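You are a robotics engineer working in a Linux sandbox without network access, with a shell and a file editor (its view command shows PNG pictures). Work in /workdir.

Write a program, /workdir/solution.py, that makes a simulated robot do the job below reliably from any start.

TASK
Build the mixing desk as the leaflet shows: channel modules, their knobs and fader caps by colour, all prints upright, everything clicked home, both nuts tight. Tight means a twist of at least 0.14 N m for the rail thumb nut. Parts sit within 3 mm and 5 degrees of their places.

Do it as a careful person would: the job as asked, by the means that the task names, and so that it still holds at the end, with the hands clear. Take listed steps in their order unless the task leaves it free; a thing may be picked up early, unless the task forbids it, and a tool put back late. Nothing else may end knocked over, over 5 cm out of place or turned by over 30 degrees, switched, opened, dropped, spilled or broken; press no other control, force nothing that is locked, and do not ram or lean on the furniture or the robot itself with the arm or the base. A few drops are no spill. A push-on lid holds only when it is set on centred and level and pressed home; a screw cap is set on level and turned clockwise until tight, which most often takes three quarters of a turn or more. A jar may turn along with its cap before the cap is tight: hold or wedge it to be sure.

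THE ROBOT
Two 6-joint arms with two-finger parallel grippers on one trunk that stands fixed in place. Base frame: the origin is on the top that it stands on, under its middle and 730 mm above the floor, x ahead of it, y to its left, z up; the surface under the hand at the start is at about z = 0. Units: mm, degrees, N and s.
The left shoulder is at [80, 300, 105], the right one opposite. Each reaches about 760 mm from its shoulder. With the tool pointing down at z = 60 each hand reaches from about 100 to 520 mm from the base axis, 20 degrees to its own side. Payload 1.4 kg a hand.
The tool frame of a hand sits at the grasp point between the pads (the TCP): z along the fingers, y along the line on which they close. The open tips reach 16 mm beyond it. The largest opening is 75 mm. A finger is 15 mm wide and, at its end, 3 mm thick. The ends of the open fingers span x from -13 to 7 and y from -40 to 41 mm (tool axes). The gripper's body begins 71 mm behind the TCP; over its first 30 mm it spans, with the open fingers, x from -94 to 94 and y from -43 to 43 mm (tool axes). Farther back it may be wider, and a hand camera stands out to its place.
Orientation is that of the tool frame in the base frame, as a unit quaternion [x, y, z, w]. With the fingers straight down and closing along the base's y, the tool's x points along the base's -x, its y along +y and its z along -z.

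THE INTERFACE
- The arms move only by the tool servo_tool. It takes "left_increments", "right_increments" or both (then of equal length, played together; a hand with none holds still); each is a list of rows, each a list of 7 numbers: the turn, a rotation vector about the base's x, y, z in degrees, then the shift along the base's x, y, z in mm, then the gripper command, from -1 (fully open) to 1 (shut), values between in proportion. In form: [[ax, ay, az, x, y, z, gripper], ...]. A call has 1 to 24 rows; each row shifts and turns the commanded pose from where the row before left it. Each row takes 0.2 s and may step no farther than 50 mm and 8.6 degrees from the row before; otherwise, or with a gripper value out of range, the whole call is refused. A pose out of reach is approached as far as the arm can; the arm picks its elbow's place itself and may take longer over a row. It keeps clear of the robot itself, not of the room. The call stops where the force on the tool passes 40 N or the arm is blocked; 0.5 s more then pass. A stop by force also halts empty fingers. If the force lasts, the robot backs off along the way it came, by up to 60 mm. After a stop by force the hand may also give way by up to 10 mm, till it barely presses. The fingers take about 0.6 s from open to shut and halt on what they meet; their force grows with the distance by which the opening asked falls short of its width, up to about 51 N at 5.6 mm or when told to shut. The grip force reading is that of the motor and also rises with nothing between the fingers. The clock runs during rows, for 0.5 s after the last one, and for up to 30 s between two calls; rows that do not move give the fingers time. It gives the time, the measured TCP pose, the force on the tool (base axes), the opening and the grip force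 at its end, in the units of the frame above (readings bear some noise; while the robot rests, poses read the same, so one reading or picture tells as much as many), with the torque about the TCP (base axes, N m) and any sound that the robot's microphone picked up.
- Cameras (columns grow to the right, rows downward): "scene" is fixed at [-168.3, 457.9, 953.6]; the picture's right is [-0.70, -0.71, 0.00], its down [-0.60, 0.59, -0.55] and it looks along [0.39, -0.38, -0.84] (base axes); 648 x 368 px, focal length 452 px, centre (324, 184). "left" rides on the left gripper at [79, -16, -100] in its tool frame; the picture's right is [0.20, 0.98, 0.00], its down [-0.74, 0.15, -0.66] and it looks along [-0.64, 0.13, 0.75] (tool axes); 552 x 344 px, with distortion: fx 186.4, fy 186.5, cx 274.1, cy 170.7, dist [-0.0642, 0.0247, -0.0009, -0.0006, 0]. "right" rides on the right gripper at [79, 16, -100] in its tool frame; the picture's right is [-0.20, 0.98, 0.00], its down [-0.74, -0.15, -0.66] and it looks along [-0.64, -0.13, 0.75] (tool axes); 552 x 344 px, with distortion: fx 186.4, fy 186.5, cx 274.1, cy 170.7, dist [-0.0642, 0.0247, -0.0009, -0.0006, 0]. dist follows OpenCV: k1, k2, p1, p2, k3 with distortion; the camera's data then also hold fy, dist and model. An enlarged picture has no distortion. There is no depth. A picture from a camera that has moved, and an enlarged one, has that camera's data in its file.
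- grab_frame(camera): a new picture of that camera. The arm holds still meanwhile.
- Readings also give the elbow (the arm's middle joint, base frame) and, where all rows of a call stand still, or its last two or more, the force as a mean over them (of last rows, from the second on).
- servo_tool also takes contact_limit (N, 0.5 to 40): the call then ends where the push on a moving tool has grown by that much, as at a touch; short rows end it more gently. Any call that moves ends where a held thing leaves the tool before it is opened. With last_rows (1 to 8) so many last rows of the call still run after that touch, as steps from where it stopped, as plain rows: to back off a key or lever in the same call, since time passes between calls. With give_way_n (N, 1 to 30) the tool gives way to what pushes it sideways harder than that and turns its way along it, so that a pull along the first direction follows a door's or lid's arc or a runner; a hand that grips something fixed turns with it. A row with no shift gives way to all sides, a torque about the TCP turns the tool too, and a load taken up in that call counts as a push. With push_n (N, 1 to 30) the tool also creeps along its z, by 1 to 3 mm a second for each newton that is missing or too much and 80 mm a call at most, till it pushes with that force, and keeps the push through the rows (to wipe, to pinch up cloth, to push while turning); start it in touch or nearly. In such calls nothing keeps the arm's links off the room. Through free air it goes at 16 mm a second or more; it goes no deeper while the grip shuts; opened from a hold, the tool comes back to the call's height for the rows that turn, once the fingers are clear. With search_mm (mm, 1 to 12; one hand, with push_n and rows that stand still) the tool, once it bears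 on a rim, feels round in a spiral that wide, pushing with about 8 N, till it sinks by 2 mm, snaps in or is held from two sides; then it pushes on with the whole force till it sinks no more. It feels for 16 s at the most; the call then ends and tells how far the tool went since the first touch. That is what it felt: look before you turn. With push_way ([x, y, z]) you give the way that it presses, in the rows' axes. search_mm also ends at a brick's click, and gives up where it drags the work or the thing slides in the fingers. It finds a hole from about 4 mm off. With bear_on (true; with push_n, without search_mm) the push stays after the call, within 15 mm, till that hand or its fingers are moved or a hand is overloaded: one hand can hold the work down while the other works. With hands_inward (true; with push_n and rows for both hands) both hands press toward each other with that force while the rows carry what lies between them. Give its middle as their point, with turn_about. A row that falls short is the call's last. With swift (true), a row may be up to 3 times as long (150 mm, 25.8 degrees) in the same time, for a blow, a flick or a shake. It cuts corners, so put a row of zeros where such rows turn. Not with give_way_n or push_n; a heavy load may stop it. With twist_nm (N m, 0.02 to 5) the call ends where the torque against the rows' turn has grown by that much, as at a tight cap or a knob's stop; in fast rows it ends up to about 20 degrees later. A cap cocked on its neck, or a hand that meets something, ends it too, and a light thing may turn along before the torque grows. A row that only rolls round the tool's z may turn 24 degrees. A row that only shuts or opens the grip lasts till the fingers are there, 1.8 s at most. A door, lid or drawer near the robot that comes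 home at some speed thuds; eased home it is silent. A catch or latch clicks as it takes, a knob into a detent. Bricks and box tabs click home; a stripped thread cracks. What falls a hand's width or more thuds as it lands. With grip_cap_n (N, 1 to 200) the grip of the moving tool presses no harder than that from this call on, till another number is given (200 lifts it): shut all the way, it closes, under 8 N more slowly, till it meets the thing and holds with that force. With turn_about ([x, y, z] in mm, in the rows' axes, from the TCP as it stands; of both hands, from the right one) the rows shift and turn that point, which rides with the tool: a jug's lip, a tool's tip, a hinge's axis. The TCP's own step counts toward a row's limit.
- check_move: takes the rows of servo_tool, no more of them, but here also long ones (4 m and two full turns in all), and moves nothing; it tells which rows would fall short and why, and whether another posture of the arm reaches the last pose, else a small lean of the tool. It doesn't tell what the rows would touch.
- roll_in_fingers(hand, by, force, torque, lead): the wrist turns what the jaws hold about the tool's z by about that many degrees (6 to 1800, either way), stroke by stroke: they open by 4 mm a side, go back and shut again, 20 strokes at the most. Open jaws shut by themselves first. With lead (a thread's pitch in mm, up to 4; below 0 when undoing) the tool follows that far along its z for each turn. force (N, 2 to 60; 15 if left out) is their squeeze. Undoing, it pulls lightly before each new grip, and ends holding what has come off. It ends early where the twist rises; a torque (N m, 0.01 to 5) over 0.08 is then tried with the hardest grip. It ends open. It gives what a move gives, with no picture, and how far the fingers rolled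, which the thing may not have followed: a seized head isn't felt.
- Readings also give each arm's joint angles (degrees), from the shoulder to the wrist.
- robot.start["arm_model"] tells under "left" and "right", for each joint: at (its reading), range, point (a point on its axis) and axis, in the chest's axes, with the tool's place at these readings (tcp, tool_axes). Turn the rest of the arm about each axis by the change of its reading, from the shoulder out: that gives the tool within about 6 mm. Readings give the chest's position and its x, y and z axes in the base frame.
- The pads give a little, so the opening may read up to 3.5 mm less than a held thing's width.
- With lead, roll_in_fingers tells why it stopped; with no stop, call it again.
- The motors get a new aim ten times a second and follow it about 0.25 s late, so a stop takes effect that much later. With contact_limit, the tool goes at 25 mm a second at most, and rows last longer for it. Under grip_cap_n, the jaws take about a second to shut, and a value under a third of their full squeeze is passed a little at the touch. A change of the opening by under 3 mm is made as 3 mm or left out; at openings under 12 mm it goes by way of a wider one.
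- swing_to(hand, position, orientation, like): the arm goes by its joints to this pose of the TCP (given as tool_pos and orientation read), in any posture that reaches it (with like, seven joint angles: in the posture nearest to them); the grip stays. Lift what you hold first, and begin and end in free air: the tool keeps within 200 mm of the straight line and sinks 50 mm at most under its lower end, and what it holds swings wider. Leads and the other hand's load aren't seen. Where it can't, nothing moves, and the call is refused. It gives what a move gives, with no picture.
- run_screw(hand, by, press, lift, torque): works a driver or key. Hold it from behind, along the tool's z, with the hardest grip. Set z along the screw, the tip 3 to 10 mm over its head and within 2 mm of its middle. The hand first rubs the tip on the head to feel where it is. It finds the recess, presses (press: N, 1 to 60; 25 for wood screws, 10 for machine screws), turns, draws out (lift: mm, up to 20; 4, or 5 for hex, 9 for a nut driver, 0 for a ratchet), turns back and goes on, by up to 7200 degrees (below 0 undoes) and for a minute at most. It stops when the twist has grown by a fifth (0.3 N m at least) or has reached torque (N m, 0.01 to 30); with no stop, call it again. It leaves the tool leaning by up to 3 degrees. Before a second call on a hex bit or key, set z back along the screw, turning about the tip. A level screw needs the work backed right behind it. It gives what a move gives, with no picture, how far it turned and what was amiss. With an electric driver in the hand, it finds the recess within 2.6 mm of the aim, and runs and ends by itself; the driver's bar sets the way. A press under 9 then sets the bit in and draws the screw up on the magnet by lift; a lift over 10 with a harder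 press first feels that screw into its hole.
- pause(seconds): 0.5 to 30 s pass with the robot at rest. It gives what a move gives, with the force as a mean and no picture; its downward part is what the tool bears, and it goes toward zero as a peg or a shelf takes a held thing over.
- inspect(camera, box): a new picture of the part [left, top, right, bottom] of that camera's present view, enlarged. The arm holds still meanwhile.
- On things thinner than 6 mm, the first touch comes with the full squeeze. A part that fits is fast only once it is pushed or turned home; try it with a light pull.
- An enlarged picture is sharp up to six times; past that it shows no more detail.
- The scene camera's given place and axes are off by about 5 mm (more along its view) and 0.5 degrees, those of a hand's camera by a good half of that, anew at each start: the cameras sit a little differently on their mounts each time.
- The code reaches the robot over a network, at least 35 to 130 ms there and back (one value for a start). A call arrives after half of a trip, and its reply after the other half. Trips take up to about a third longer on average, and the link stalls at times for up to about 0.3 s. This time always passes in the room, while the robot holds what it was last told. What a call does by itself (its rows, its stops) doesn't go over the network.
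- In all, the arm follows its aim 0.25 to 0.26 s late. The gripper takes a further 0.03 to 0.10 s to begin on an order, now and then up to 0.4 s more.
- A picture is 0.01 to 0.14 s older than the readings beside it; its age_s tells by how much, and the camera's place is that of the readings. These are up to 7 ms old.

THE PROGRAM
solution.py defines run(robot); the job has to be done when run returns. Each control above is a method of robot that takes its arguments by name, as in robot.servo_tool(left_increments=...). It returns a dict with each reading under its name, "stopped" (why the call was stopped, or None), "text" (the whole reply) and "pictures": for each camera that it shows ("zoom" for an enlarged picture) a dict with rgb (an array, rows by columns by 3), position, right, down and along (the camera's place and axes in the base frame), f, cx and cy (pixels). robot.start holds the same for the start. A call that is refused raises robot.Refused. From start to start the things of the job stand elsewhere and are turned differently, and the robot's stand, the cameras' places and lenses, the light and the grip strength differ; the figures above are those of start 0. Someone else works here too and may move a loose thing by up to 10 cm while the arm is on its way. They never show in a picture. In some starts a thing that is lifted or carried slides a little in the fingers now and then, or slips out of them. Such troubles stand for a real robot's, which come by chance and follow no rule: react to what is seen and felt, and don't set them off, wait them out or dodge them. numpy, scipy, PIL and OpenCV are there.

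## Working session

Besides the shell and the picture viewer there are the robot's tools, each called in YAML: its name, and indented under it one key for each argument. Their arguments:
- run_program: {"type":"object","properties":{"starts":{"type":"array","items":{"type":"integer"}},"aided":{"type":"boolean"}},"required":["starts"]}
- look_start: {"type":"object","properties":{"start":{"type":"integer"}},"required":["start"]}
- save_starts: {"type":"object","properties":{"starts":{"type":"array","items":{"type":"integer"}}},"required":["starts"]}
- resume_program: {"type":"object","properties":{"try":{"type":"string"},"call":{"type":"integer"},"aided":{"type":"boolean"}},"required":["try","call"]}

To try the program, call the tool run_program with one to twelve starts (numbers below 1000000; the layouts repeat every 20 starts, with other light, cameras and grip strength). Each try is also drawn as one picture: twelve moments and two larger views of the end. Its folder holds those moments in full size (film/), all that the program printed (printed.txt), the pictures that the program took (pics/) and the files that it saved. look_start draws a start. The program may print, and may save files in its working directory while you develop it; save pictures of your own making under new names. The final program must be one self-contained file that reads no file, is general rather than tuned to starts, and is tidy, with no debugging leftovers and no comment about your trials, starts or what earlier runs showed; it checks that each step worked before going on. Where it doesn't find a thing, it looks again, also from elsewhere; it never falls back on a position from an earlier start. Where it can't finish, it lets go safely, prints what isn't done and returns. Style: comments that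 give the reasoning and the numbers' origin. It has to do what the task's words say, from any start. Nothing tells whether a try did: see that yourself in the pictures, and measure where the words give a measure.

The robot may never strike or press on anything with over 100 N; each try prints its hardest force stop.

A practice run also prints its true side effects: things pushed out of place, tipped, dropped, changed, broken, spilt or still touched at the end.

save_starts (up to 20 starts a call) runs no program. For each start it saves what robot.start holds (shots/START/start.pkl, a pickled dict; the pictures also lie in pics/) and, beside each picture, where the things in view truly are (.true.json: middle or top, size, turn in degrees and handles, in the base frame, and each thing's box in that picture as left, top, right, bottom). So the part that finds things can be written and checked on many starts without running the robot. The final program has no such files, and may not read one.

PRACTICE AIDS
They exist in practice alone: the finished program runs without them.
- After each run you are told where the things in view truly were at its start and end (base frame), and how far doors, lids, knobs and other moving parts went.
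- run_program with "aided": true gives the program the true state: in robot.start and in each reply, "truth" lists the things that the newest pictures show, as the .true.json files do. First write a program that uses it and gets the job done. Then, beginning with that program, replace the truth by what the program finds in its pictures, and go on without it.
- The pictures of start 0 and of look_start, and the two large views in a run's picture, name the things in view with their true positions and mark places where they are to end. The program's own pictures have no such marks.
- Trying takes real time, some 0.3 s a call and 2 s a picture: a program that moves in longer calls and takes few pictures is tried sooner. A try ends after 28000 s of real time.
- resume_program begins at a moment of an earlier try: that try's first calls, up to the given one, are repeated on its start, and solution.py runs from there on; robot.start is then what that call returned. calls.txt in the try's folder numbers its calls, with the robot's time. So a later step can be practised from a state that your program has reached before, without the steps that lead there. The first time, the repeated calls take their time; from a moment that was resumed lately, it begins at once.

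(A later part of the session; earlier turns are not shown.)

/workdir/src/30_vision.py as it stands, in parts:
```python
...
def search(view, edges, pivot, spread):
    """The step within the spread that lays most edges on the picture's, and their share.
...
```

run_program:
  starts: [14,11,1,0,6,18]

```text
start 14: the program ran to its end; ended at 1135 s after 826 calls; force stops 0; side effects: none; picture: runs/023_start14/film.png
truly, at the start (base frame, mm): module clamp rail middle [174.0, -44.0, 10.0], turned 87.0 degrees; red channel module middle [429.0, 46.0, 34.0], turned -90.0 degrees; red channel knob middle [273.0, -513.0, 19.0], turned -90.0 degrees; red fader cap middle [304.0, -66.0, 18.0], turned 179.0 degrees; green channel module middle [429.0, 107.0, 34.0], turned -90.0 degrees; yellow channel module middle [429.0, -76.0, 34.0], turned -90.0 degrees; green channel knob middle [234.0, -486.0, 19.0], turned 59.0 degrees; green fader cap middle [270.0, -12.0, 18.0], turned 157.0 degrees; yellow fader cap middle [317.0, 84.0, 18.0], turned 176.0 degrees; blue channel module middle [429.0, -15.0, 34.0], turned -90.0 degrees; blue channel knob middle [221.0, -532.0, 19.0], turned -149.0 degrees; blue fader cap middle [253.0, 68.0, 18.0], turned 45.0 degrees; yellow channel knob middle [244.0, -627.0, 19.0], turned -152.0 degrees; rail thumb nut middle [431.0, -453.0, 18.0], turned -161.0 degrees; rail thumb nut middle [403.0, -535.0, 18.0], turned -90.0 degrees; level meter module middle [557.0, -508.0, 27.0], turned -5.0 degrees
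truly, at the end (base frame, mm): module clamp rail middle [415.0, -240.0, 66.0], turned 90.0 degrees; red channel module middle [354.0, -163.0, 59.0], turned -90.0 degrees; red channel knob middle [377.0, -163.0, 78.0], turned -163.0 degrees; red fader cap middle [303.0, -164.0, 82.0], turned 85.0 degrees; green channel module middle [354.0, -267.0, 59.0], turned -90.0 degrees; yellow channel module middle [353.0, -215.0, 59.0], turned -90.0 degrees; green channel knob middle [377.0, -267.0, 78.0], turned -155.0 degrees; green fader cap middle [315.0, -267.0, 77.0], turned 89.0 degrees; yellow fader cap middle [314.0, -215.0, 77.0], turned 91.0 degrees; blue channel module middle [355.0, -319.0, 59.0], turned -90.0 degrees; blue channel knob middle [378.0, -319.0, 78.0], turned 32.0 degrees; blue fader cap middle [316.0, -319.0, 77.0], turned -91.0 degrees; yellow channel knob middle [376.0, -215.0, 78.0], turned -165.0 degrees; rail thumb nut middle [416.0, -189.0, 83.0], turned 19.0 degrees; rail thumb nut middle [416.0, -293.0, 83.0], turned -10.0 degrees; level meter module middle [557.0, -508.0, 27.0], turned -5.0 degrees
green knob: it does not go in
battery: no hand can get at it
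battery: no hand can get at it
battery: no hand can get at it
battery: no hand can get at it
battery: no hand can get at it
battery: no hand can get at it
battery: no hand can get at it
battery: no hand can get at it
battery: no hand can get at it
battery: no hand can get at it
battery: no hand can get at it
battery: no hand can get at it
Giving up: the battery could not be fitted
Not done: battery, meter, master knob, phones knob, aerial
1716 105

start 11: the program ran to its end; ended at 656 s after 534 calls; force stops 0; side effects: none; picture: runs/023_start11/film.png
truly, at the start (base frame, mm): module clamp rail middle [101.0, 62.0, 10.0], turned 91.0 degrees; red channel module middle [379.0, 346.0, 34.0], turned -90.0 degrees; red channel knob middle [223.0, -213.0, 19.0], turned -90.0 degrees; red fader cap middle [214.0, 218.0, 18.0], turned 177.0 degrees; green channel module middle [379.0, 407.0, 34.0], turned -90.0 degrees; yellow channel module middle [379.0, 224.0, 34.0], turned -90.0 degrees; green channel knob middle [165.0, -156.0, 19.0], turned 11.0 degrees; green fader cap middle [199.0, 271.0, 18.0], turned 21.0 degrees; blue channel module middle [379.0, 285.0, 34.0], turned -90.0 degrees; blue channel knob middle [207.0, -258.0, 19.0], turned 10.0 degrees; yellow channel knob middle [222.0, -352.0, 9.0], turned 5.0 degrees; rail thumb nut middle [377.0, -163.0, 18.0], turned -122.0 degrees; rail thumb nut middle [353.0, -235.0, 18.0], turned -90.0 degrees; level meter module middle [433.0, -183.0, 29.0], turned -90.0 degrees; plug-in battery pack middle [498.0, -264.0, 29.0], turned 96.0 degrees; stub aerial middle [353.0, -295.0, 59.0], turned -90.0 degrees
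truly, at the end (base frame, mm): module clamp rail middle [129.0, -15.0, 10.0], turned 90.0 degrees; red channel module middle [304.0, 137.0, 59.0], turned -90.0 degrees; red channel knob middle [223.0, -213.0, 19.0], turned -90.0 degrees; red fader cap middle [214.0, 218.0, 18.0], turned 177.0 degrees; green channel module middle [304.0, 33.0, 59.0], turned -90.0 degrees; yellow channel module middle [304.0, 85.0, 59.0], turned -90.0 degrees; green channel knob middle [165.0, -156.0, 19.0], turned 11.0 degrees; green fader cap middle [199.0, 271.0, 18.0], turned 21.0 degrees; yellow fader cap middle [257.0, 384.0, 18.0], turned 39.0 degrees; blue channel module middle [304.0, -19.0, 59.0], turned -90.0 degrees; blue channel knob middle [207.0, -258.0, 19.0], turned 10.0 degrees; blue fader cap middle [197.0, 355.0, 18.0], turned -99.0 degrees; yellow channel knob middle [222.0, -352.0, 9.0], turned 5.0 degrees; rail thumb nut middle [377.0, -163.0, 18.0], turned -122.0 degrees; rail thumb nut middle [353.0, -235.0, 18.0], turned -90.0 degrees; level meter module middle [433.0, -183.0, 29.0], turned -90.0 degrees
rail: the left arm finds no clear way
Giving up: the rail could not be fitted
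Not done: rail, left nut, right nut, red knob, yellow knob, green knob, blue knob, red fader cap, yellow fader
776 116

start 1: the program ran to its end; ended at 1830 s after 1260 calls; force stops 0; side effects: none; picture: runs/023_start1/film.png
truly, at the start (base frame, mm): module clamp rail middle [145.0, -44.0, 10.0], turned -80.0 degrees; red channel module middle [429.0, 246.0, 34.0], turned -90.0 degrees; red channel knob middle [228.0, -273.0, 19.0], turned 116.0 degrees; red fader cap middle [199.0, 68.0, 14.0], turned -101.0 degrees; green channel module middle [429.0, 307.0, 34.0], turned -90.0 degrees; yellow channel module middle [429.0, 124.0, 34.0], turned -90.0 degrees; green channel knob middle [239.0, -225.0, 19.0], turned 147.0 degrees; green fader cap middle [198.0, 205.0, 14.0], turned 124.0 degrees; yellow fader cap middle [237.0, 294.0, 18.0], turned 124.0 degrees; blue channel module middle [429.0, 185.0, 34.0], turned -90.0 degrees; blue channel knob middle [273.0, -360.0, 19.0], turned -90.0 degrees; blue fader cap middle [254.0, 230.0, 18.0], turned 15.0 degrees; yellow channel knob middle [268.0, -391.0, 19.0], turned 6.0 degrees; rail thumb nut middle [403.0, -275.0, 18.0], turned -90.0 degrees; rail thumb nut middle [403.0, -335.0, 18.0], turned -90.0 degrees; level meter module middle [521.0, -320.0, 27.0], turned 66.0 degrees
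truly, at the end (base frame, mm): module clamp rail middle [417.0, -40.0, 66.0], turned 90.0 degrees; red channel module middle [354.0, 37.0, 59.0], turned -90.0 degrees; red channel knob middle [377.0, 37.0, 78.0], turned 172.0 degrees; red fader cap middle [315.0, 37.0, 77.0], turned 90.0 degrees; green channel module middle [355.0, -67.0, 59.0], turned -90.0 degrees; yellow channel module middle [355.0, -15.0, 59.0], turned -90.0 degrees; green channel knob middle [378.0, -67.0, 78.0], turned -69.0 degrees; green fader cap middle [316.0, -67.0, 77.0], turned -90.0 degrees; yellow fader cap middle [316.0, -15.0, 77.0], turned 91.0 degrees; blue channel module middle [355.0, -119.0, 59.0], turned -90.0 degrees; blue channel knob middle [378.0, -119.0, 78.0], turned -18.0 degrees; blue fader cap middle [316.0, -119.0, 77.0], turned -90.0 degrees; yellow channel knob middle [378.0, -15.0, 78.0], turned 79.0 degrees; rail thumb nut middle [417.0, -93.0, 83.0], turned 135.0 degrees; rail thumb nut middle [417.0, 11.0, 83.0], turned -72.0 degrees; level meter module middle [450.0, -180.0, 54.0], turned -90.0 degrees
blue module: it is no longer where it was
left nut: it is no longer where it was
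aerial: the desk is not seen well enough
aerial: it is no longer where it was
aerial: the desk is not seen well enough
The desk is built.
2478 309

start 0: the program crashed; ended at 1434 s after 1003 calls; force stops 0; side effects: none; picture: runs/023_start0/film.png
truly, at the start (base frame, mm): module clamp rail middle [138.0, -37.0, 10.0], turned -60.0 degrees; red channel module middle [429.0, 346.0, 34.0], turned -90.0 degrees; red channel knob middle [289.0, -183.0, 19.0], turned 35.0 degrees; green channel module middle [429.0, 407.0, 34.0], turned -90.0 degrees; yellow channel module middle [429.0, 224.0, 34.0], turned -90.0 degrees; green channel knob middle [198.0, -160.0, 9.0], turned -89.0 degrees; green fader cap middle [275.0, 325.0, 18.0], turned 24.0 degrees; yellow fader cap middle [293.0, 407.0, 18.0], turned -95.0 degrees; blue channel module middle [429.0, 285.0, 34.0], turned -90.0 degrees; blue channel knob middle [234.0, -235.0, 19.0], turned 102.0 degrees; blue fader cap middle [317.0, 365.0, 18.0], turned 115.0 degrees; yellow channel knob middle [244.0, -344.0, 9.0], turned -7.0 degrees; rail thumb nut middle [408.0, -210.0, 18.0], turned 174.0 degrees; rail thumb nut middle [433.0, -258.0, 18.0], turned -13.0 degrees; level meter module middle [483.0, -183.0, 29.0], turned -90.0 degrees; plug-in battery pack middle [464.0, -342.0, 24.0], turned 83.0 degrees
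truly, at the end (base frame, mm): module clamp rail middle [415.0, 60.0, 66.0], turned 90.0 degrees; red channel module middle [353.0, 137.0, 59.0], turned -90.0 degrees; red channel knob middle [376.0, 137.0, 78.0], turned 74.0 degrees; red fader cap middle [314.0, 137.0, 77.0], turned -92.0 degrees; green channel module middle [353.0, 33.0, 59.0], turned -90.0 degrees; yellow channel module middle [353.0, 85.0, 59.0], turned -90.0 degrees; green channel knob middle [376.0, 33.0, 78.0], turned -51.0 degrees; green fader cap middle [314.0, 33.0, 77.0], turned 89.0 degrees; yellow fader cap middle [315.0, 85.0, 77.0], turned -91.0 degrees; blue channel module middle [354.0, -19.0, 59.0], turned -90.0 degrees; blue channel knob middle [377.0, -19.0, 78.0], turned 119.0 degrees; blue fader cap middle [315.0, -19.0, 77.0], turned 90.0 degrees; yellow channel knob middle [377.0, 85.0, 78.0], turned 135.0 degrees; rail thumb nut middle [416.0, 111.0, 83.0], turned -28.0 degrees; rail thumb nut middle [416.0, 7.0, 83.0], turned 22.0 degrees; level meter module middle [483.0, -183.0, 29.0], turned -90.0 degrees
red knob: it is no longer where it was
battery: it is not to be seen between the fingers
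battery: the desk is not seen well enough
battery: the left arm finds no clear way
battery: the desk is not seen well enough
battery: the desk is not seen well enough
battery: the left arm finds no clear way
battery: the left arm finds no clear way
battery: the left arm finds no clear way
battery: the desk is not seen well enough
battery: the left arm finds no clear way
battery: the left arm finds no clear way
Traceback (most recent call last):
  File "solution.py", line 4, in run
    core.run(Proxy(robot));print(round(time.time()-T0),round(time.process_time()))
    ~~~~~~~~^^^^^^^^^^^^^^
  File "/workdir/src/70_job.py", line 357, in run
    job.build()
    ~~~~~~~~~^^
  File "/workdir/src/70_job.py", line 336, in build
    self.assemble()
    ~~~~~~~~~~~~~^^
  File "/workdir/src/70_job.py", line 345, in assemble
    self.fit_part(part, 0.7 * max(setbacks - 1, 0))
    ~~~~~~~~~~~~~^^^^^^^^^^^^^^^^^^^^^^^^^^^^^^^^^^
  File "/workdir/dev/tracer.py", line 7, in g
    r=f(s,*a,**k)
  File "/workdir/src/70_job.py", line 322, in fit_part
    if near.T is not None and not near.seated and norm(near.middle - part.middle) < 80:
                                                                     ^^^^^^^^^^^
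  File "/workdir/src/45_parts.py", line 51, in middle
    return apply(self.T, self.shape.centre)
  File "/workdir/src/10_geometry.py", line 48, in apply
    turned = np.asarray(points, float) @ T[..., :3, :3].swapaxes(-1, -2)
                                         ~^^^^^^^^^^^^^
TypeError: 'NoneType' object is not subscriptable

start 6: the program ran to its end; ended at 543 s after 393 calls; force stops 0; side effects: none; picture: runs/023_start6/film.png
truly, at the start (base frame, mm): module clamp rail middle [162.0, -61.0, 16.0], turned -43.0 degrees; red channel module middle [429.0, 246.0, 34.0], turned -90.0 degrees; red channel knob middle [231.0, -308.0, 19.0], turned -78.0 degrees; red fader cap middle [189.0, 156.0, 8.0], turned 7.0 degrees; green channel module middle [429.0, 307.0, 34.0], turned -90.0 degrees; yellow channel module middle [429.0, 124.0, 34.0], turned -90.0 degrees; green fader cap middle [319.0, 187.0, 18.0], turned 85.0 degrees; yellow fader cap middle [319.0, 322.0, 18.0], turned 51.0 degrees; blue channel module middle [429.0, 185.0, 34.0], turned -90.0 degrees; blue channel knob middle [273.0, -360.0, 19.0], turned -90.0 degrees; blue fader cap middle [256.0, 249.0, 18.0], turned -27.0 degrees; yellow channel knob middle [223.0, -395.0, 19.0], turned 41.0 degrees; rail thumb nut middle [429.0, -272.0, 18.0], turned -176.0 degrees; rail thumb nut middle [426.0, -361.0, 18.0], turned 29.0 degrees; level meter module middle [496.0, -275.0, 29.0], turned -55.0 degrees; plug-in battery pack middle [557.0, -390.0, 29.0], turned -65.0 degrees
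truly, at the end (base frame, mm): module clamp rail middle [178.0, 5.0, 10.0], turned -90.0 degrees; red channel module middle [353.0, 37.0, 59.0], turned -90.0 degrees; red fader cap middle [189.0, 156.0, 8.0], turned 7.0 degrees; green channel module middle [355.0, -67.0, 59.0], turned -90.0 degrees; yellow channel module middle [355.0, -15.0, 59.0], turned -90.0 degrees; green channel knob middle [235.0, -191.0, 19.0], turned -5.0 degrees; green fader cap middle [319.0, 187.0, 18.0], turned 85.0 degrees; yellow fader cap middle [319.0, 322.0, 18.0], turned 51.0 degrees; blue channel module middle [355.0, -119.0, 59.0], turned -90.0 degrees; blue fader cap middle [256.0, 249.0, 18.0], turned -27.0 degrees; rail thumb nut middle [429.0, -272.0, 18.0], turned -176.0 degrees; rail thumb nut middle [426.0, -361.0, 18.0], turned 29.0 degrees; level meter module middle [496.0, -275.0, 29.0], turned -55.0 degrees; plug-in battery pack middle [557.0, -390.0, 29.0], turned -65.0 degrees; stub aerial middle [403.0, -395.0, 59.0], turned -90.0 degrees; headphone level knob middle [359.0, -287.0, 19.0], turned 0.0 degrees
rail: the right arm finds no clear way
rail: it is no longer where it was
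rail: the left arm finds no clear way
rail: the left arm finds no clear way
rail: the left arm finds no clear way
rail: the left arm finds no clear way
rail: the left arm finds no clear way
rail: the left arm finds no clear way
rail: there is no place to take it to
Giving up: the rail could not be fitted
Not done: rail, left nut, right nut, red knob, yellow knob, green knob, blue knob, red fader cap, yellow fader
551 54

start 18: the program ran to its end; ended at 3044 s after 2101 calls; force stops 0; side effects: none; picture: runs/023_start18/film.png
truly, at the start (base frame, mm): module clamp rail middle [177.0, 30.0, 17.0], turned 58.0 degrees; red channel module middle [429.0, 246.0, 34.0], turned -90.0 degrees; red channel knob middle [273.0, -313.0, 19.0], turned -90.0 degrees; green channel module middle [429.0, 307.0, 34.0], turned -90.0 degrees; yellow channel module middle [429.0, 124.0, 34.0], turned -90.0 degrees; green channel knob middle [225.0, -236.0, 19.0], turned -67.0 degrees; green fader cap middle [241.0, 198.0, 18.0], turned 178.0 degrees; yellow fader cap middle [227.0, 311.0, 18.0], turned 50.0 degrees; blue channel module middle [429.0, 185.0, 34.0], turned -90.0 degrees; blue channel knob middle [238.0, -353.0, 19.0], turned -72.0 degrees; blue fader cap middle [258.0, 242.0, 18.0], turned -54.0 degrees; yellow channel knob middle [273.0, -407.0, 19.0], turned -90.0 degrees; rail thumb nut middle [431.0, -278.0, 18.0], turned 159.0 degrees; rail thumb nut middle [439.0, -387.0, 18.0], turned 110.0 degrees; level meter module middle [483.0, -283.0, 29.0], turned -90.0 degrees; plug-in battery pack middle [578.0, -301.0, 29.0], turned 2.0 degrees
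truly, at the end (base frame, mm): module clamp rail middle [417.0, -40.0, 66.0], turned -90.0 degrees; red channel module middle [354.0, 37.0, 59.0], turned -90.0 degrees; red channel knob middle [377.0, 37.0, 78.0], turned -89.0 degrees; red fader cap middle [315.0, 37.0, 77.0], turned -90.0 degrees; green channel module middle [355.0, -67.0, 59.0], turned -90.0 degrees; yellow channel module middle [355.0, -15.0, 59.0], turned -90.0 degrees; green channel knob middle [378.0, -67.0, 78.0], turned -173.0 degrees; green fader cap middle [316.0, -67.0, 77.0], turned 89.0 degrees; blue channel module middle [355.0, -119.0, 59.0], turned -90.0 degrees; blue channel knob middle [378.0, -119.0, 78.0], turned 30.0 degrees; blue fader cap middle [316.0, -119.0, 77.0], turned -89.0 degrees; yellow channel knob middle [378.0, -15.0, 78.0], turned -149.0 degrees; rail thumb nut middle [417.0, 11.0, 83.0], turned -16.0 degrees; rail thumb nut middle [417.0, -93.0, 83.0], turned -170.0 degrees; level meter module middle [451.0, -180.0, 54.0], turned -90.0 degrees; plug-in battery pack middle [465.0, -44.0, 56.0], turned -90.0 degrees
yellow module: the left arm was stopped: stopped in row 4 (left hand): the held thing left the tool; the comma
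rail: its place stays unclear
red knob: it does not go in
blue knob: the right arm was stopped: stopped in row 5 (right hand): the held thing left the tool; the command
red fader cap: it is no longer where it was
red fader cap: it is not to be found
red fader cap: it is not to be found
battery: the right arm finds no clear way
battery: the right arm finds no clear way
battery: the right arm was stopped: stopped in row 3 (right hand): the held thing left the tool; the commanded
aerial: the desk is not seen well enough
aerial: the right arm finds no clear way
aerial: the right arm finds no clear way
aerial: the desk is not seen well enough
aerial: it is not between the fingers as it should be
aerial: the desk is not seen well enough
aerial: the desk is not seen well enough
aerial: the desk is not seen well enough
aerial: the left arm finds no clear way
aerial: it is no longer where it was
aerial: it is not to be found
aerial: the right arm finds no clear way
Giving up: the aerial could not be fitted
Not done: aerial
4171 702
```

View /workdir/runs/023_start1/film.png

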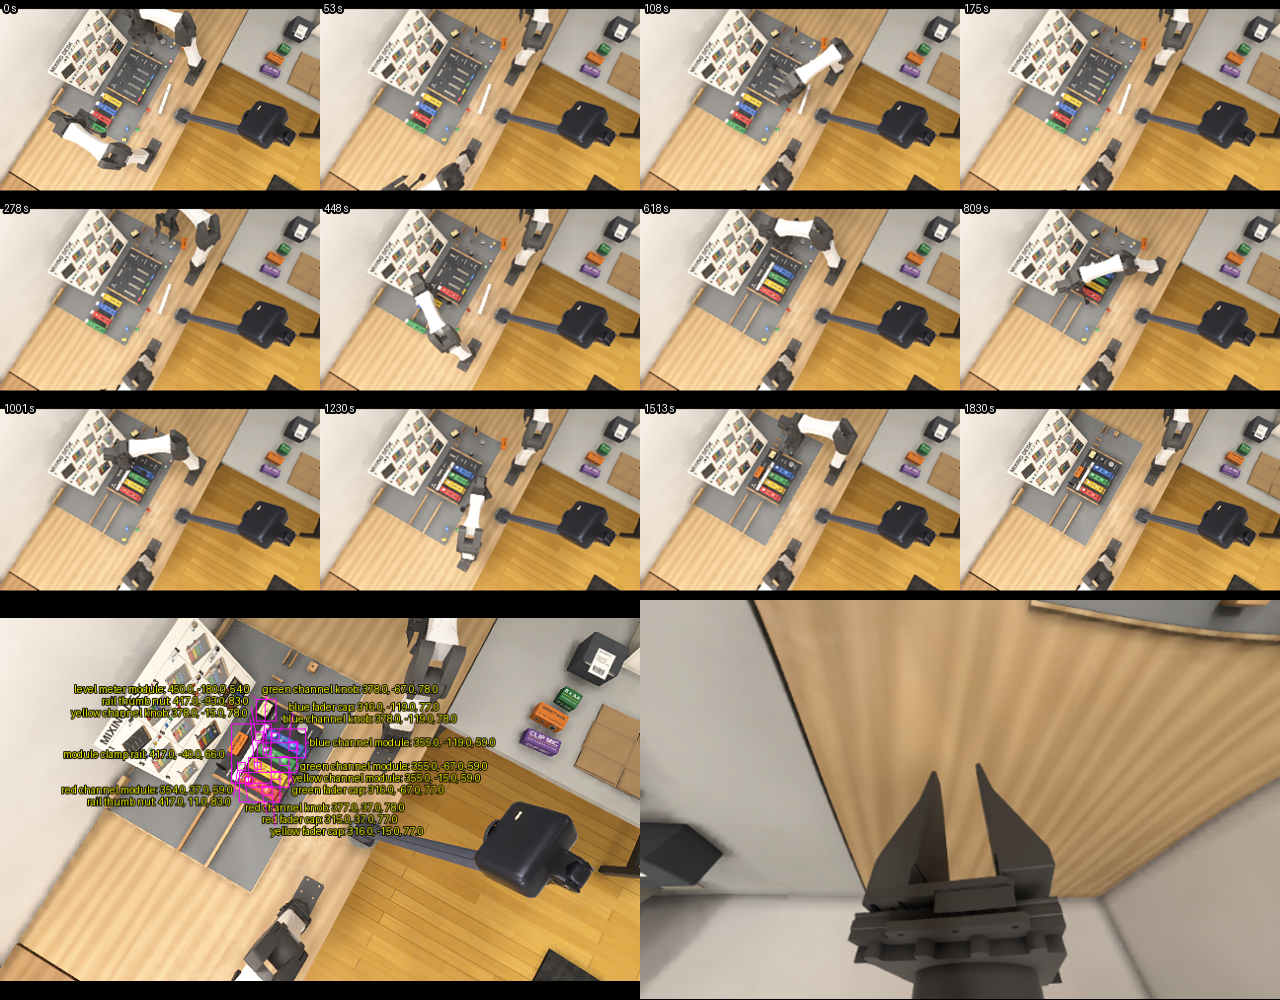

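```bash
cd /workdir; ls runs/023_start1; grep -n -A400 'snapshot.*red knob' runs/023_start1/log.txt | cut -c1-170 | head -75
```

```text
calls.txt
film
film.png
log.txt
pics
printed.txt
s
solution.py
trail.pkl
v
285:[ 1496 c580] snapshot 580 red knob
286-[ 1496 c580] choose red knob right cost 0.7 lean 15 w 17.0 hold [ 2.7 -1.6 19.7] 15
287-[ 1499 c582] study red knob 582 True [-151.7 -197.8  -29.8] tilt 0.0 ev [116.   3.]
288-[ 1504 c587]   load 587 0.68 130 open 16.8 [ 0.   0.3 -0.   0.3  0.  -0.1]
289-[ 1504 c587] SEAT red knob lean 14 q [  57.   35.   70.   70.   14. -110.]
290-[ 1508 c589]   load 589 0.65 131 open 16.8 [-0.3 -3.  -0.1  0.2 -0.  -0.7]
291-[ 1509 c589]   desk 589 0.78 2119 [ 0.1 -0.1  0.1 -0.3  0.6  0.3]
292-[ 1509 c589]   at [ 0.4 -0.6 24.6] tilt [0.3 3.4] feet  F [-1.33 -1.27 -0.5 ]
293-[ 1511 c591]   load 591 0.63 130 open 16.8 [-0.1 -3.7 -0.  -0.1  0.  -0.5]
294-[ 1511 c591]   desk 591 0.78 1936 [ 0.2 -0.1 -0.  -0.5  0.4  0.6]
295-[ 1511 c591]   at [-0.9  0.5 11.5] tilt [0.2 1.5] feet  F [1.84 1.86 1.2 ]
296-[ 1513 c593]   load 593 0.64 130 open 16.8 [ 0.2 -3.9  0.1 -0.1 -0.  -0.6]
297-[ 1513 c593]   desk 593 0.79 1960 [ 0.   0.   0.   0.2 -0.3 -0.2]
298-[ 1513 c593]   at [ 0.   0.  13.1] tilt [0.6 0.1] feet  F [2.31 0.45 0.2 ]
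299-[ 1532 c600]   press False -1.9:3 -2.7:9 -3.1:10 -3.6:11 -4.0:13 -4.4:16 side [ 0.7 -1.9]
300-[ 1534 c601]   load 601 0.72 121 open 16.8 [ 0.  0. -0.  0. -0. -0.]
301-[ 1534 c601]   desk 601 0.78 1989 [-0.2  0.2 -0.4  1.4 -1.9 -3. ]
302-[ 1534 c601]   at [ 1.5 -1.6 14.4] tilt [-3.9 -5.2] feet  F [-5.16  2.01 16.3 ]
303-[ 1540 c603]   load 603 0.69 123 open 16.8 [-0.   0.2 -0.   0.2  0.1  0.1]
304-[ 1540 c603]   desk 603 0.79 2038 [ 0.  -0.   0.   0.2  0.1  2.2]
305-[ 1540 c603]   at [-1.1 -1.1 10.7] tilt [-3.4 -4.2] feet  F [-0.94 -1.68 -0.4 ]
306-[ 1544 c605]   load 605 0.67 123 open 16.8 [0.  0.  0.  0.1 0.2 0.1]
307-[ 1544 c605]   desk 605 0.76 1868 [ 0.1 -0.   0.1 -0.3  0.8  0.8]
308-[ 1544 c605]   at [-0.3 -0.8  9.3] tilt [-0.6  0.2] feet  F [-0.41 -0.49 -0.5 ]
309-[ 1547 c607]   load 607 0.66 122 open 16.8 [-0.  -0.6 -0.  -0.1 -0.1 -0.1]
310-[ 1547 c607]   desk 607 0.76 1846 [ 0.  -0.1 -0.1  0.2 -0.6 -0.2]
311-[ 1547 c607]   at [-1.   1.1 13.4] tilt [0.3 0.7] feet  F [-1.11 -0.58 -0.8 ]
312-[ 1550 c609]   load 609 0.64 122 open 16.8 [-0.  -0.5 -0.  -0.1 -0.1 -0.2]
313-[ 1550 c609]   desk 609 0.76 1889 [ 0.  -0.   0.1 -0.7  0.8 -0.1]
314-[ 1550 c609]   at [ 0.3 -0.3 14.1] tilt [0.1 0.1] feet  F [-1.    0.12  0.5 ]
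315-[ 1565 c614]   press False -0.7:7 -1.5:9 -1.9:12 -2.4:14 side [ 0.  -1.2]
316-[ 1566 c615]   load 615 0.69 123 open 16.8 [0.  0.2 0.  0.2 0.1 0. ]
317-[ 1566 c615]   desk 615 0.78 1858 [-0.1  0.1 -0.2  0.6 -1.  -1.9]
318-[ 1566 c615]   at [ 0.6 -0.8 10.4] tilt [-0.5 -2.2] feet  F [-4.99  0.71 13.5 ]
319-[ 1571 c617]   load 617 0.71 121 open 16.8 [ 0.   0.3 -0.   0.1  0.1  0. ]
320-[ 1571 c617]   desk 617 0.77 1852 [ 0.1 -0.   0.1  0.4  0.1  1.5]
321-[ 1571 c617]   at [ 0.6 -0.1 11.6] tilt [-0.4 -1.4] feet  F [-0.3   0.21  1.3 ]
322-[ 1575 c619]   load 619 0.66 123 open 16.8 [-0.  -0.5 -0.  -0.1 -0.1 -0.1]
323-[ 1575 c619]   desk 619 0.76 1857 [ 0.  -0.   0.1 -0.1  0.1  0.3]
324-[ 1575 c619]   at [-0.4  0.3 12.2] tilt [0.  0.5] feet  F [ 0.08 -0.9  -1.  ]
325-[ 1590 c624]   press False -0.9:8 -1.4:12 -1.6:13 -2.3:14 side [-0.4 -0.9]
326-[ 1591 c625]   load 625 0.69 123 open 16.8 [ 0.  -0.2  0.  -0.  -0.  -0.1]
327-[ 1591 c625]   desk 625 0.76 1791 [-0.2 -0.  -0.1 -0.2 -0.3 -2.2]
328-[ 1591 c625]   at [ 0.2  0.5 11.2] tilt [ 0.6 -1.1] feet  F [-5.27  1.32 14.  ]
329-[ 1595 c627]   load 627 0.69 123 open 16.8 [0.  0.  0.  0.1 0.  0. ]
330-[ 1595 c627]   desk 627 0.76 1829 [ 0.1 -0.  -0.   0.2  0.4  1.6]
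331-[ 1595 c627]   at [-0.   0.7 11.5] tilt [ 0.3 -0.2] feet  F [-2.07 -3.06  0.4 ]
332-[ 1598 c629]   load 629 0.64 123 open 16.8 [ 0.  -0.2  0.   0.   0.  -0. ]
333-[ 1598 c629]   desk 629 0.76 1834 [0.  0.  0.  0.1 0.1 0.9]
334-[ 1598 c629]   at [ 0.3  0.3 12. ] tilt [-0.   0.2] feet  F [ 0.42  0.79 -0.2 ]
335-[ 1615 c635]   press False -0.4:7 -1.7:12 -2.0:13 -2.2:12 -2.4:15 side [-0.5 -0.6]
336-[ 1617 c636]   load 636 0.70 121 open 16.8 [0.  0.2 0.  0.1 0.1 0. ]
337-[ 1617 c636]   desk 636 0.76 1829 [-0.2  0.1 -0.1 -0.4 -0.6 -2.6]
338-[ 1617 c636]   at [ 1.1 -0.3 11. ] tilt [ 0.2 -1.7] feet  F [-5.45  2.42 15.2 ]
339-[ 1621 c638]   load 638 0.71 121 open 16.8 [0.  0.  0.  0.1 0.  0. ]
340-[ 1621 c638]   desk 638 0.76 1867 [ 0.1 -0.  -0.   0.2  0.4  1.8]
341-[ 1621 c638]   at [-0.4 -0.1 11.2] tilt [-0.1 -0.5] feet  F [-1.53 -1.47 -0.2 ]
342-[ 1624 c640]   load 640 0.65 123 open 16.8 [ 0.  -0.3  0.   0.  -0.1 -0.1]
343-[ 1624 c640]   desk 640 0.76 1858 [ 0.  -0.1  0.1  0.3  0.3  0.2]
344-[ 1624 c640]   at [-0.8  0.2 12.9] tilt [0.2 0.6] feet  F [-0.81 -0.38 -1.1 ]
345-[ 1637 c646] heard: snap
346-[ 1637 c646]   press True -4.4:0 -6.5:4 -7.4:8 -8.4:10 -9.4:13 side [ 0.3 -0.8]
347-[ 1643 c650]   desk 650 0.76 1901 [ 0.1 -0.   0.3 -1.7  1.4  0.8]
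348-[ 1643 c650]   on desk red knob 0.72 [-0.6  0.   0.9] tilt 2.1
349-[ 1643 c650] HOME red knob True
350-[ 1644 c651] snapshot 651 yellow knob
351-[ 1644 c651] choose yellow knob right cost 0.5 lean 15 w 17.0 hold [-2.7 -1.6 19.7] 15
352-[ 1650 c654] study yellow knob 654 True [-111.9 -316.6  -29.2] tilt 0.0 ev [111.  16.]
353-[ 1650 c654] choose yellow knob right cost 0.5 lean 15 w 17.0 hold [ 3.1  0.  19.7] 15
354-[ 1655 c657] study yellow knob 657 True [-111.  -316.9  -29.1] tilt 0.0 ev [163.  25.]
355-[ 1661 c662]   load 662 0.79 124 open 16.0 [ 0.   0.5  0.1  0.6 -0.1 -0.1]
356-[ 1661 c662] SEAT yellow knob lean 14 q [ 54.  31.  77.  71.  14. -98.]
357-[ 1666 c664]   load 664 0.69 119 open 16.0 [ 0. -0.  0.  0.  0. -0.]
358-[ 1666 c664]   desk 664 0.77 2474 [ 0.   0.  -0.1  0.8 -0.7 -0.2]
359-[ 1666 c664]   at [ 0.3  0.1 28.9] tilt [1.8 4.2] feet  F [-1.11 -0.68 -0.1 ]
```

```bash
cd /workdir
cat > tools/summ.py <<'E'
import sys,re,glob
for run in sys.argv[1:]:
  for d in sorted(glob.glob(f'/workdir/runs/{run}*')):
    print('==',d.split('/')[-1]);cur=None;out=[]
    for l in open(d+'/log.txt'):
        m=re.match(r'\[\s*(\d+) c(\d+)\] (.*)',l)
        if not m: continue
        t,c,s=int(m[1]),m[2],m[3].strip()
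        if s.startswith('snapshot'): cur=[f'{t}s c{c}',' '.join(s.split()[2:]).replace(' fader','').replace(' module','M')];out.append(cur)
        if cur is None: continue
        w=s.split()
        if s.startswith('choose'):
            m=re.search(r'(left|right) cost (\S+) lean (\S+)',s);x=f'{m[1][0].upper()}{m[2]}/{m[3]}'
            if cur[-1][:1] in 'LR' and '/' in cur[-1]: cur[-1]=x+"'"
            else: cur.append(x)
        elif s.startswith('SEAT'): cur.append('S'+re.search(r'lean (\S+)',s)[1])
        elif s.startswith('PUT'): cur.append('PUT')
        elif s.startswith('press'): cur.append('+'+w[-1-len(s.split('side')[1].split())-1] if w[1]=='True' else '-')
        elif s.startswith('on desk'): m=re.search(r'(\S+) \[(.*)\] tilt (\S+)',s);cur.append(f'({m[1]} {",".join(m[2].split())} t{m[3]})')
        elif s.startswith('HOME') and w[-1]!='True': cur.append('NOTHOME')
        elif s.startswith('STROKE'): cur.append(f'str{w[2]}')
        elif s.startswith('wind'): cur.append('w' if w[1]=='False' else 'W'+w[3])
        elif s.startswith('PRINT'): cur.append('!'+s.split(':',1)[-1].strip()[:45])
        elif s.startswith('heard') and 'snap' not in s: cur.append('<'+s[7:25]+'>')
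    for o in out: print(' '.join(o).replace('w w','ww').replace('w w','ww').replace('- -','--').replace('- -','--'))
E
python tools/summ.py 023_start14 023_start0 023_start18 023_start1 | awk '/== 023_start11/{skip=1} /== 023_start14/{if(seen14++)skip=1} /== 023_start18/{if(seen18++)skip=1} /== 023_start1$/{skip=0} !skip'
```

```text
== 023_start14
274s c144 redM R1.7/15 S15 - +-3.2:20 (0.79 -0.5,-0.3,1.7 t0.3)
313s c171 yellowM R0.6/0 S0 - +-4.2:17 (0.82 -1.2,-0.4,0.7 t0.7)
343s c193 greenM R3.7/30' S29 ---- +-6.6:24 (0.75 0.4,-0.,1. t0.5)
418s c243 blueM R1.1/15 S15 - +-3.6:20 (0.81 -0.7,-0.1,0.6 t0.2)
470s c274 rail R2.7/0 S3 - (0.87 -0.7,-0.7,0.6 t0.2)
505s c302 left nut R0.0/0 S1 - (0.81 0.1,0.1,6.1 t1.4) str20 (0.72 0.3,-0.3,6. t0.9) wwwwwwwwww W0.32 (0.67 0.4,-1.1,0.3 t0.9)
813s c385 right nut R0.0/0 S1 - (0.78 -0.4,0.2,6.1 t1.9) str21 (0.80 -0.1,-0.4,5.6 t1.1) wwwwwwwww W0.34 (0.81 -0.2,-0.4,-0.2 t1.0)
1120s c466 red knob R0.0/0 S1 +-9.8:11 (0.70 0.4,0.,-0.3 t2.0)
1170s c492 yellow knob R0.0/0 S0 +-10.5:13 (0.62 -1.5,-0.1,1. t0.7)
1216s c518 green knob R0.0/0 S0 ------- !it does not go in PUT -
1369s c609 green knob R0.0/0 S0 - +-10.7:10 (0.61 0.,-0.9,0.5 t1.9)
1421s c643 blue knob R0.0/0' S0 +-11.3:15 (0.61 -0.4,-0.4,0.7 t0.8)
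1467s c672 red cap R0.0/0 S2 -- (0.58 0.2,-1.2,-0.1 t2.1)
1512s c700 yellow cap R0.5/0 S1 +-11.1:11 (0.66 -0.8,0.3,-2.5 t1.9)
1553s c721 green cap R0.1/0 S1 +-10.7:11 (0.76 -0.6,-0.8,-0.6 t3.3)
1592s c741 blue cap R0.0/0 S2 +-10.6:6 (0.72 -0.6,-0.5,-1.1 t3.8)
1636s c761 battery !no hand can get at it
1637s c762 battery !no hand can get at it
1645s c766 battery !no hand can get at it
1653s c772 battery !no hand can get at it
1660s c778 battery !no hand can get at it
1667s c784 battery !no hand can get at it
1674s c790 battery !no hand can get at it
1681s c796 battery !no hand can get at it
1688s c802 battery !no hand can get at it
1695s c808 battery !no hand can get at it
1702s c814 battery !no hand can get at it
1709s c820 battery !no hand can get at it !the battery could not be fitted !battery, meter, master knob, phones knob, aer
== 023_start0
231s c124 redM L0.0/0 S0 - +-4.3:16 (0.86 -0.3,-0.1,0.1 t0.2)
280s c156 yellowM L0.6/0 S0 - +-4.2:16 (0.89 -0.4,-0.8,1. t1.7)
313s c180 greenM L0.6/0' S1 +-11.8:12 (0.84 -0.6,0.5,0.9 t0.3)
347s c208 blueM L1.1/15 S15 -- +-5.3:23 (0.87 0.6,-0.2,0.3 t1.1)
404s c247 rail L3.9/0' PUT -
424s c266 rail L3.9/15 S15 - (0.87 0.1,0.1,-0.6 t0.8)
479s c306 left nut R3.7/30 S30 - (0.77 0.5,-0.5,6.3 t0.6) str20 (0.89 0.,0.1,5.2 t2.1) wwwwwwwwww W0.36 (0.83 0.2,-0.6,-0.4 t1.4)
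793s c406 right nut R0.8/15 S15 - (0.72 0.,-0.2,5.7 t1.3) str14 (0.85 0.6,-0.4,5.9 t0.8) wwwwwwwwwwwwww W0.37 (0.87 0.6,-0.5,-0.4 t1.2)
1154s c512 red knob L2.2/25 !it is no longer where it was
1159s c517 red knob L1.7/15 S15 +-13.5:13 (0.69 -0.5,0.1,0.4 t2.3)
1210s c550 yellow knob R5.7/30' PUT -
1248s c573 yellow knob L0.0/0' S0 - +-12.2:11 (0.62 -0.5,0.,0.5 t2.4)
1322s c615 green knob R6.3/28 PUT -
1363s c637 green knob L0.0/0 S1 - +-9.3:14 (0.71 -0.8,0.,0.6 t3.0)
1438s c678 blue knob R0.5/0' S0 - +-9.9:14 (0.63 0.7,0.5,0.7 t0.3)
1491s c713 red cap L0.0/0 S2 +-10.5:12 (0.81 -0.1,-0.2,-1.7 t2.3)
1532s c738 yellow cap L0.0/0 S2 +-9.8:10 (0.79 -0.2,0.6,-0.5 t1.6)
1575s c759 green cap L0.0/0 S2 +-12.1:9 (0.79 -0.1,0.1,-0.9 t1.5)
1621s c782 blue cap L0.9/0 S2 +-9.9:7 (0.78 0.8,0.4,-1.1 t1.6)
1656s c802 battery R5.6/23' !it is not to be seen between the fingers PUT -
1693s c828 battery L3.1/5 S29 !the desk is not seen well enough PUT -
1740s c860 battery L3.3/38 !the left arm finds no clear way
1749s c866 battery L3.2/5 S30 - !the desk is not seen well enough PUT -
1798s c903 battery L3.6/5 S30 !the desk is not seen well enough PUT -
1837s c933 battery L3.9/37 !the left arm finds no clear way
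1845s c939 battery L3.7/37 !the left arm finds no clear way
1854s c945 battery L3.9/37 !the left arm finds no clear way
1863s c951 battery L4.0/5 S30 - !the desk is not seen well enough PUT -
1916s c990 battery !the left arm finds no clear way
1927s c994 battery !the left arm finds no clear way
1936s c998 battery
== 023_start18
282s c137 redM L0.3/0 S1 +-9.6:11 (0.79 -0.1,0.3,0.8 t1.0)
321s c164 yellowM L1.1/15 !the left arm was stopped: stopped in row 4 (l
330s c175 yellowM L1.1/15 S16 - +-3.5:16 (0.84 0.3,-0.2,0.7 t0.3)
370s c203 greenM L1.7/15 S15 - +-3.7:17 (0.76 -0.2,0.1,0.6 t0.9)
407s c228 blueM L3.4/30 S29 - +-4.9:19 (0.75 0.7,0.4,0.4 t1.5)
471s c266 rail L3.8/6' !its place stays unclear
495s c281 rail L3.8/5 PUT -
522s c302 rail R4.8/8 PUT -
551s c324 rail R3.8/19 S16 - (0.98 0.4,0.1,0.1 t0.5)
613s c361 left nut R1.4/15 S18 - (0.78 -0.1,-0.3,5.5 t0.9) str13 (0.89 -0.3,-0.2,6.1 t0.4) wwwwwwwwwwwwwwww W0.35 (0.85 -0.3,-0.2,-0.1 t0.5)
970s c472 right nut R0.9/0 S0 - (0.87 -0.2,0.4,6.7 t1.5) str15 (0.83 -0.2,0.3,6. t0.4) wwwwwwwwwwwwww W0.33 (0.76 -0.6,-0.2,-0.2 t1.1)
1333s c577 red knob R0.8/15 S15 ------- !it does not go in PUT -
1518s c684 red knob L0.5/0 S0 +-11.6:13 (0.71 -0.8,0.,-0.4 t1.2)
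1591s c713 yellow knob R0.5/15' S15 +-11.5:12 (0.72 -0.,-0.4,1.5 t2.6)
1655s c742 green knob R0.1/0 S0 +-9.5:14 (0.69 -0.1,0.1,-0.4 t0.7)
1697s c766 blue knob R0.0/0 S1 !the right arm was stopped: stopped in row 5 (
1713s c778 blue knob R0.0/0 S0 - +-11.5:12 (0.65 -0.2,-0.2,0.2 t0.5)
1772s c819 red cap L1.6/23 !it is no longer where it was
1783s c827 red cap !it is not to be found
1798s c835 red cap !it is not to be found
1810s c842 red cap L1.5/18 S16 - +-8.6:9 (0.74 -0.8,-0.9,-1.8 t1.2)
1880s c894 yellow cap L1.0/15 S18 - +-9.5:8 (0.72 0.1,0.5,-0.3 t1.9)
1921s c924 green cap L1.4/15 S15 +-10.5:7 (0.74 0.7,0.3,0.5 t2.5)
1958s c951 blue cap L1.4/15 S13 - +-9.9:10 (0.77 0.1,-0.4,-0.3 t2.2)
2029s c1006 battery R11.0/45' PUT !the right arm finds no clear way PUT -
2073s c1044 battery R11.0/45 PUT !the right arm finds no clear way PUT -
2119s c1084 battery R27.3/15 PUT !the right arm was stopped: stopped in row 3 (
2157s c1108 battery L12.3/15 PUT -
2204s c1145 battery R4.3/37' S14 - +-5.3:18 (0.84 -0.6,0.1,0.1 t2.1)
2267s c1182 meter R0.0/0 S0 - +-11.8:14 (0.89 -0.5,-0.6,1.2 t0.2)
2829s c1304 master knob R0.0/0 S2 - +-2.0:22 (0.73 0.6,-0.4,-0.3 t1.4)
2863s c1326 phones knob R0.0/0 S0 +-9.9:12 (0.87 0.1,-0.4,0.7 t1.0)
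2892s c1349 aerial R2.6/30 S29 !the desk is not seen well enough PUT -
2928s c1372 aerial R6.7/30 S61 !the right arm finds no clear way PUT -
2979s c1411 aerial R8.0/32 S59 !the right arm finds no clear way PUT -
3020s c1437 aerial R7.4/30 S60 !the desk is not seen well enough PUT -
3065s c1464 aerial L2.2/19 !it is not between the fingers as it should be
3116s c1501 aerial R9.5/31 S61 !the desk is not seen well enough PUT -
3168s c1532 aerial R8.1/31 S61 !the desk is not seen well enough PUT -
3217s c1564 aerial L8.8/32 S61 - +-5.1:9 !the desk is not seen well enough
3296s c1608 aerial !the left arm finds no clear way
3469s c1693 aerial L3.5/14' !it is no longer where it was
3724s c1838 aerial !it is not to be found
4032s c2012 aerial !the right arm finds no clear way !the aerial could not be fitted !aerial
== 023_start1
558s c181 redM L0.7/15 S16 - +-3.8:15 (0.78 0.2,0.6,0.1 t2.5)
606s c209 yellowM L1.1/16 S15 - +-3.1:17 (0.83 -0.,-0.1,1.4 t0.7)
652s c238 greenM L2.1/15 S14 - +-3.7:16 (0.80 -1.,0.,0.5 t0.5)
696s c263 blueM L3.7/30 !it is no longer where it was
702s c268 blueM L3.6/30 S30 - +-6.4:21 (0.80 0.4,-0.1,0.6 t0.4)
765s c307 rail R3.9/16 S15 -- (0.87 0.2,0.9,0.8 t1.0)
831s c356 left nut R0.9/15 !it is no longer where it was
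838s c362 left nut R0.8/15 S15 -- (0.71 0.2,-0.5,5.7 t1.0) str13 (0.81 -0.4,0.2,5.8 t0.7) wwwwwwwwwwwwwwww W0.33 (0.82 -0.2,-0.3,-0.1 t0.1)
1168s c483 right nut R0.5/0 S3 -- (0.82 0.2,0.5,6.6 t1.2) str16 (0.69 0.2,-0.,6.2 t0.6) wwwwwwwwwwww W0.38 (0.68 -0.7,0.2,-0.6 t1.5)
1496s c580 red knob R0.7/15 S14 ---- +-9.4:13 (0.72 -0.6,0.,0.9 t2.1)
1644s c651 yellow knob R0.5/15' S14 +-7.1:12 (0.64 0.2,-0.1,-0. t2.7)
1713s c689 green knob R0.1/0 S0 -- +-1.5:21 (0.66 -0.9,0.2,0.8 t2.3)
1769s c725 blue knob R0.0/0 S1 - +-11.3:14 (0.58 0.5,0.6,0.2 t2.6)
1810s c758 red cap L29.8/26' PUT -
1838s c779 red cap L1.0/15 S17 +-10.6:10 (0.69 -0.5,0.4,-1. t3.2)
1877s c809 yellow cap L1.0/15 S17 +-8.6:6 (0.73 0.,0.6,-0.2 t1.9)
1902s c828 green cap L1.6/18 S13 +-9.5:5 (0.81 -0.1,-0.5,-0.1 t1.8)
1945s c855 blue cap L1.7/15 S13 +-10.2:10 (0.76 0.1,-0.2,-0.3 t1.4)
1989s c893 battery R2.2/33 S29 --- +-3.9:15 (0.83 1.,1.9,0. t1.4)
2071s c948 meter R1.3/15 PUT -
2094s c967 meter R0.9/24 S1 +-10.5:14 (0.79 -0.2,0.1,-0.1 t1.1)
2135s c994 master knob R0.0/0 S2 - +-10.5:13 (0.73 0.1,-0.3,0.3 t0.8)
2171s c1023 phones knob R0.0/0 S0 -- +-1.7:22 (0.82 0.1,-0.3,1.2 t1.5)
2218s c1061 aerial R2.6/30 S30 !the desk is not seen well enough PUT -
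2249s c1084 aerial L7.8/3 PUT -
2276s c1104 aerial L8.1/2 PUT -
2307s c1127 aerial L2.1/24 !it is no longer where it was
2317s c1136 aerial L9.0/0 PUT -
2346s c1162 aerial L9.3/2 PUT -
2377s c1187 aerial R7.8/32 S60 !the desk is not seen well enough PUT -
2420s c1222 aerial L9.2/32 S60 - +-6.0:14 (0.81 0.2,-1.,2.3 t0.5) NOTHOME !PRINT The desk is built.
```

```bash
cd /workdir; cat > tools/lg.sh <<'E'
#!/bin/bash
# lg.sh RUN from to [grep -v pattern]
awk -v a=$2 -v b=$3 '{ if (match($0,/c[0-9]+\]/)) { n=substr($0,RSTART+1,RLENGTH-2)+0; if (n>=a && n<=b) print substr($0,RSTART) } }' /workdir/runs/$1/log.txt | grep -Ev "${4:-^$}" | sed 's/  */ /g; s/\[ /[/g' | cut -c1-150
E
chmod +x tools/lg.sh; tools/lg.sh 023_start14 672 700 desk; tools/lg.sh 023_start14 518 606 'desk|load'| grep -B1 -A1 press | grep -v '^--'
```

```text
c672] snapshot 672 red fader cap
c672] choose red fader cap right cost 0.0 lean 0 w 15.6 hold [0. -0. 20.] 0
c674] study red fader cap 674 True [-73.8 209.3 -30.5] tilt 0.0 ev [177. 123. 109. 125.]
c680] load 680 0.87 97 open 15.4 [-0.1 1.8 0.1 -0.7 0.1 1. ]
c680] SEAT red fader cap lean 2 q [26. 10. 101. 65. 1. 27.]
c682] load 682 0.85 86 open 15.4 [0. -0. -0. 0. 0. 0.]
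c682] at [4.8 0.7 15. ] tilt [-1.9 -0.6] feet [0.8 0.8 8.8 0.7] F [-0.99 -1.01 0.1 ]
c684] load 684 0.84 99 open 15.4 [-0. 0.1 1.8 0.1 -0.3 0. ]
c684] at [0.2 -1.1 12.2] tilt [-0.7 0.2] feet [-3.7 -0.9 4.2 -1.2] F [1. 0.31 0.4 ]
c686] load 686 0.80 105 open 15.4 [-0.1 0.2 1.7 0.2 -0.2 -0.1]
c686] at [0.2 -0.7 12.1] tilt [0.3 0.4] feet [-3.8 -0.7 4.2 -0.7] F [1.2 0.41 1.3 ]
c690] press False -3.5:0 -6.2:7 -7.2:14 side [-0.6 -0.1]
c691] load 691 0.79 105 open 15.4 [-0.5 0.2 1.4 0.4 -0.2 -0.3]
c691] at [-0.6 -0.6 2.1] tilt [0.7 -0.1] feet [-4.6 -0.6 3.4 -0.5] F [0.9 -0.19 13.9 ]
c695] press False -1.2:23 -4.2:28 -5.7:30 -6.1:34 side [-4.5 -0.7]
c699] HOME red fader cap True
c700] snapshot 700 yellow fader cap
c700] choose yellow fader cap right cost 0.5 lean 0 w 23.6 hold [0. -0. 20.] 0
c536] at [0.6 0.7 13.8] tilt [0.4 0. ] feet F [-0.8 -0.51 -0.7 ]
c539] press False -1.0:12 -1.3:13 side [-0.1 -0.6]
c540] at [-1.2 -0.3 9.5] tilt [1.1 -0.6] feet F [3.09 1.43 13.2 ]
c546] at [-0.6 -0.2 13.3] tilt [0.2 0.1] feet F [0.9 0.41 0.6 ]
c548] press False -1.0:14 side [0.4 -0.8]
c549] at [-0.3 0.7 10.5] tilt [-0.6 -0.2] feet F [2.07 2.92 13.7 ]
c555] at [-0.6 0.2 13.1] tilt [0.2 0.2] feet F [-0.4 -0. 0.2]
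c558] press False -1.0:11 -1.5:14 side [0.1 -0.4]
c559] at [-0.2 -0.3 10.6] tilt [-0. -0.7] feet F [0.88 2.51 14.3 ]
c563] at [1.2 -0.2 14.4] tilt [-0.1 -0.1] feet F [-0.9 0.39 0.4 ]
c565] press False -1.3:14 side [0.1 0.5]
c566] at [-0. 0. 10.6] tilt [0.3 -0.5] feet F [2.08 1.72 13.5 ]
c570] at [-1.4 -0.4 14.4] tilt [0. 0.2] feet F [0.6 -0.29 0.6 ]
c573] press False -0.9:12 -1.4:15 side [0.2 -0.8]
c574] at [-1. -0.2 10.7] tilt [0.2 -0.6] feet F [2.28 2.12 15.1 ]
c580] at [0.1 -0.1 13.7] tilt [-0.1 0.1] feet F [-0.9 -0.41 0.9 ]
c583] press False -0.5:11 -1.0:14 side [-0.1 -0.9]
c584] at [0.1 0.2 10.7] tilt [-0.4 -0.6] feet F [1.98 2.32 14.2 ]
c592] at [-0.6 -1. 13. ] tilt [0.2 -0. ] feet F [2.29 0.82 0.6 ]
c595] press False -0.6:13 -1.0:16 side [-0. -0.3]
c596] at [-0.4 -0.9 10.6] tilt [-0.2 -0.8] feet F [2.18 2.52 15.8 ]
c598] PUT green knob lean 5 at [-200. 260. -47.] tilt 0.0
c603] press False -2.6:4 -2.8:5 -3.3:10 side [0.4 -0.5]
```

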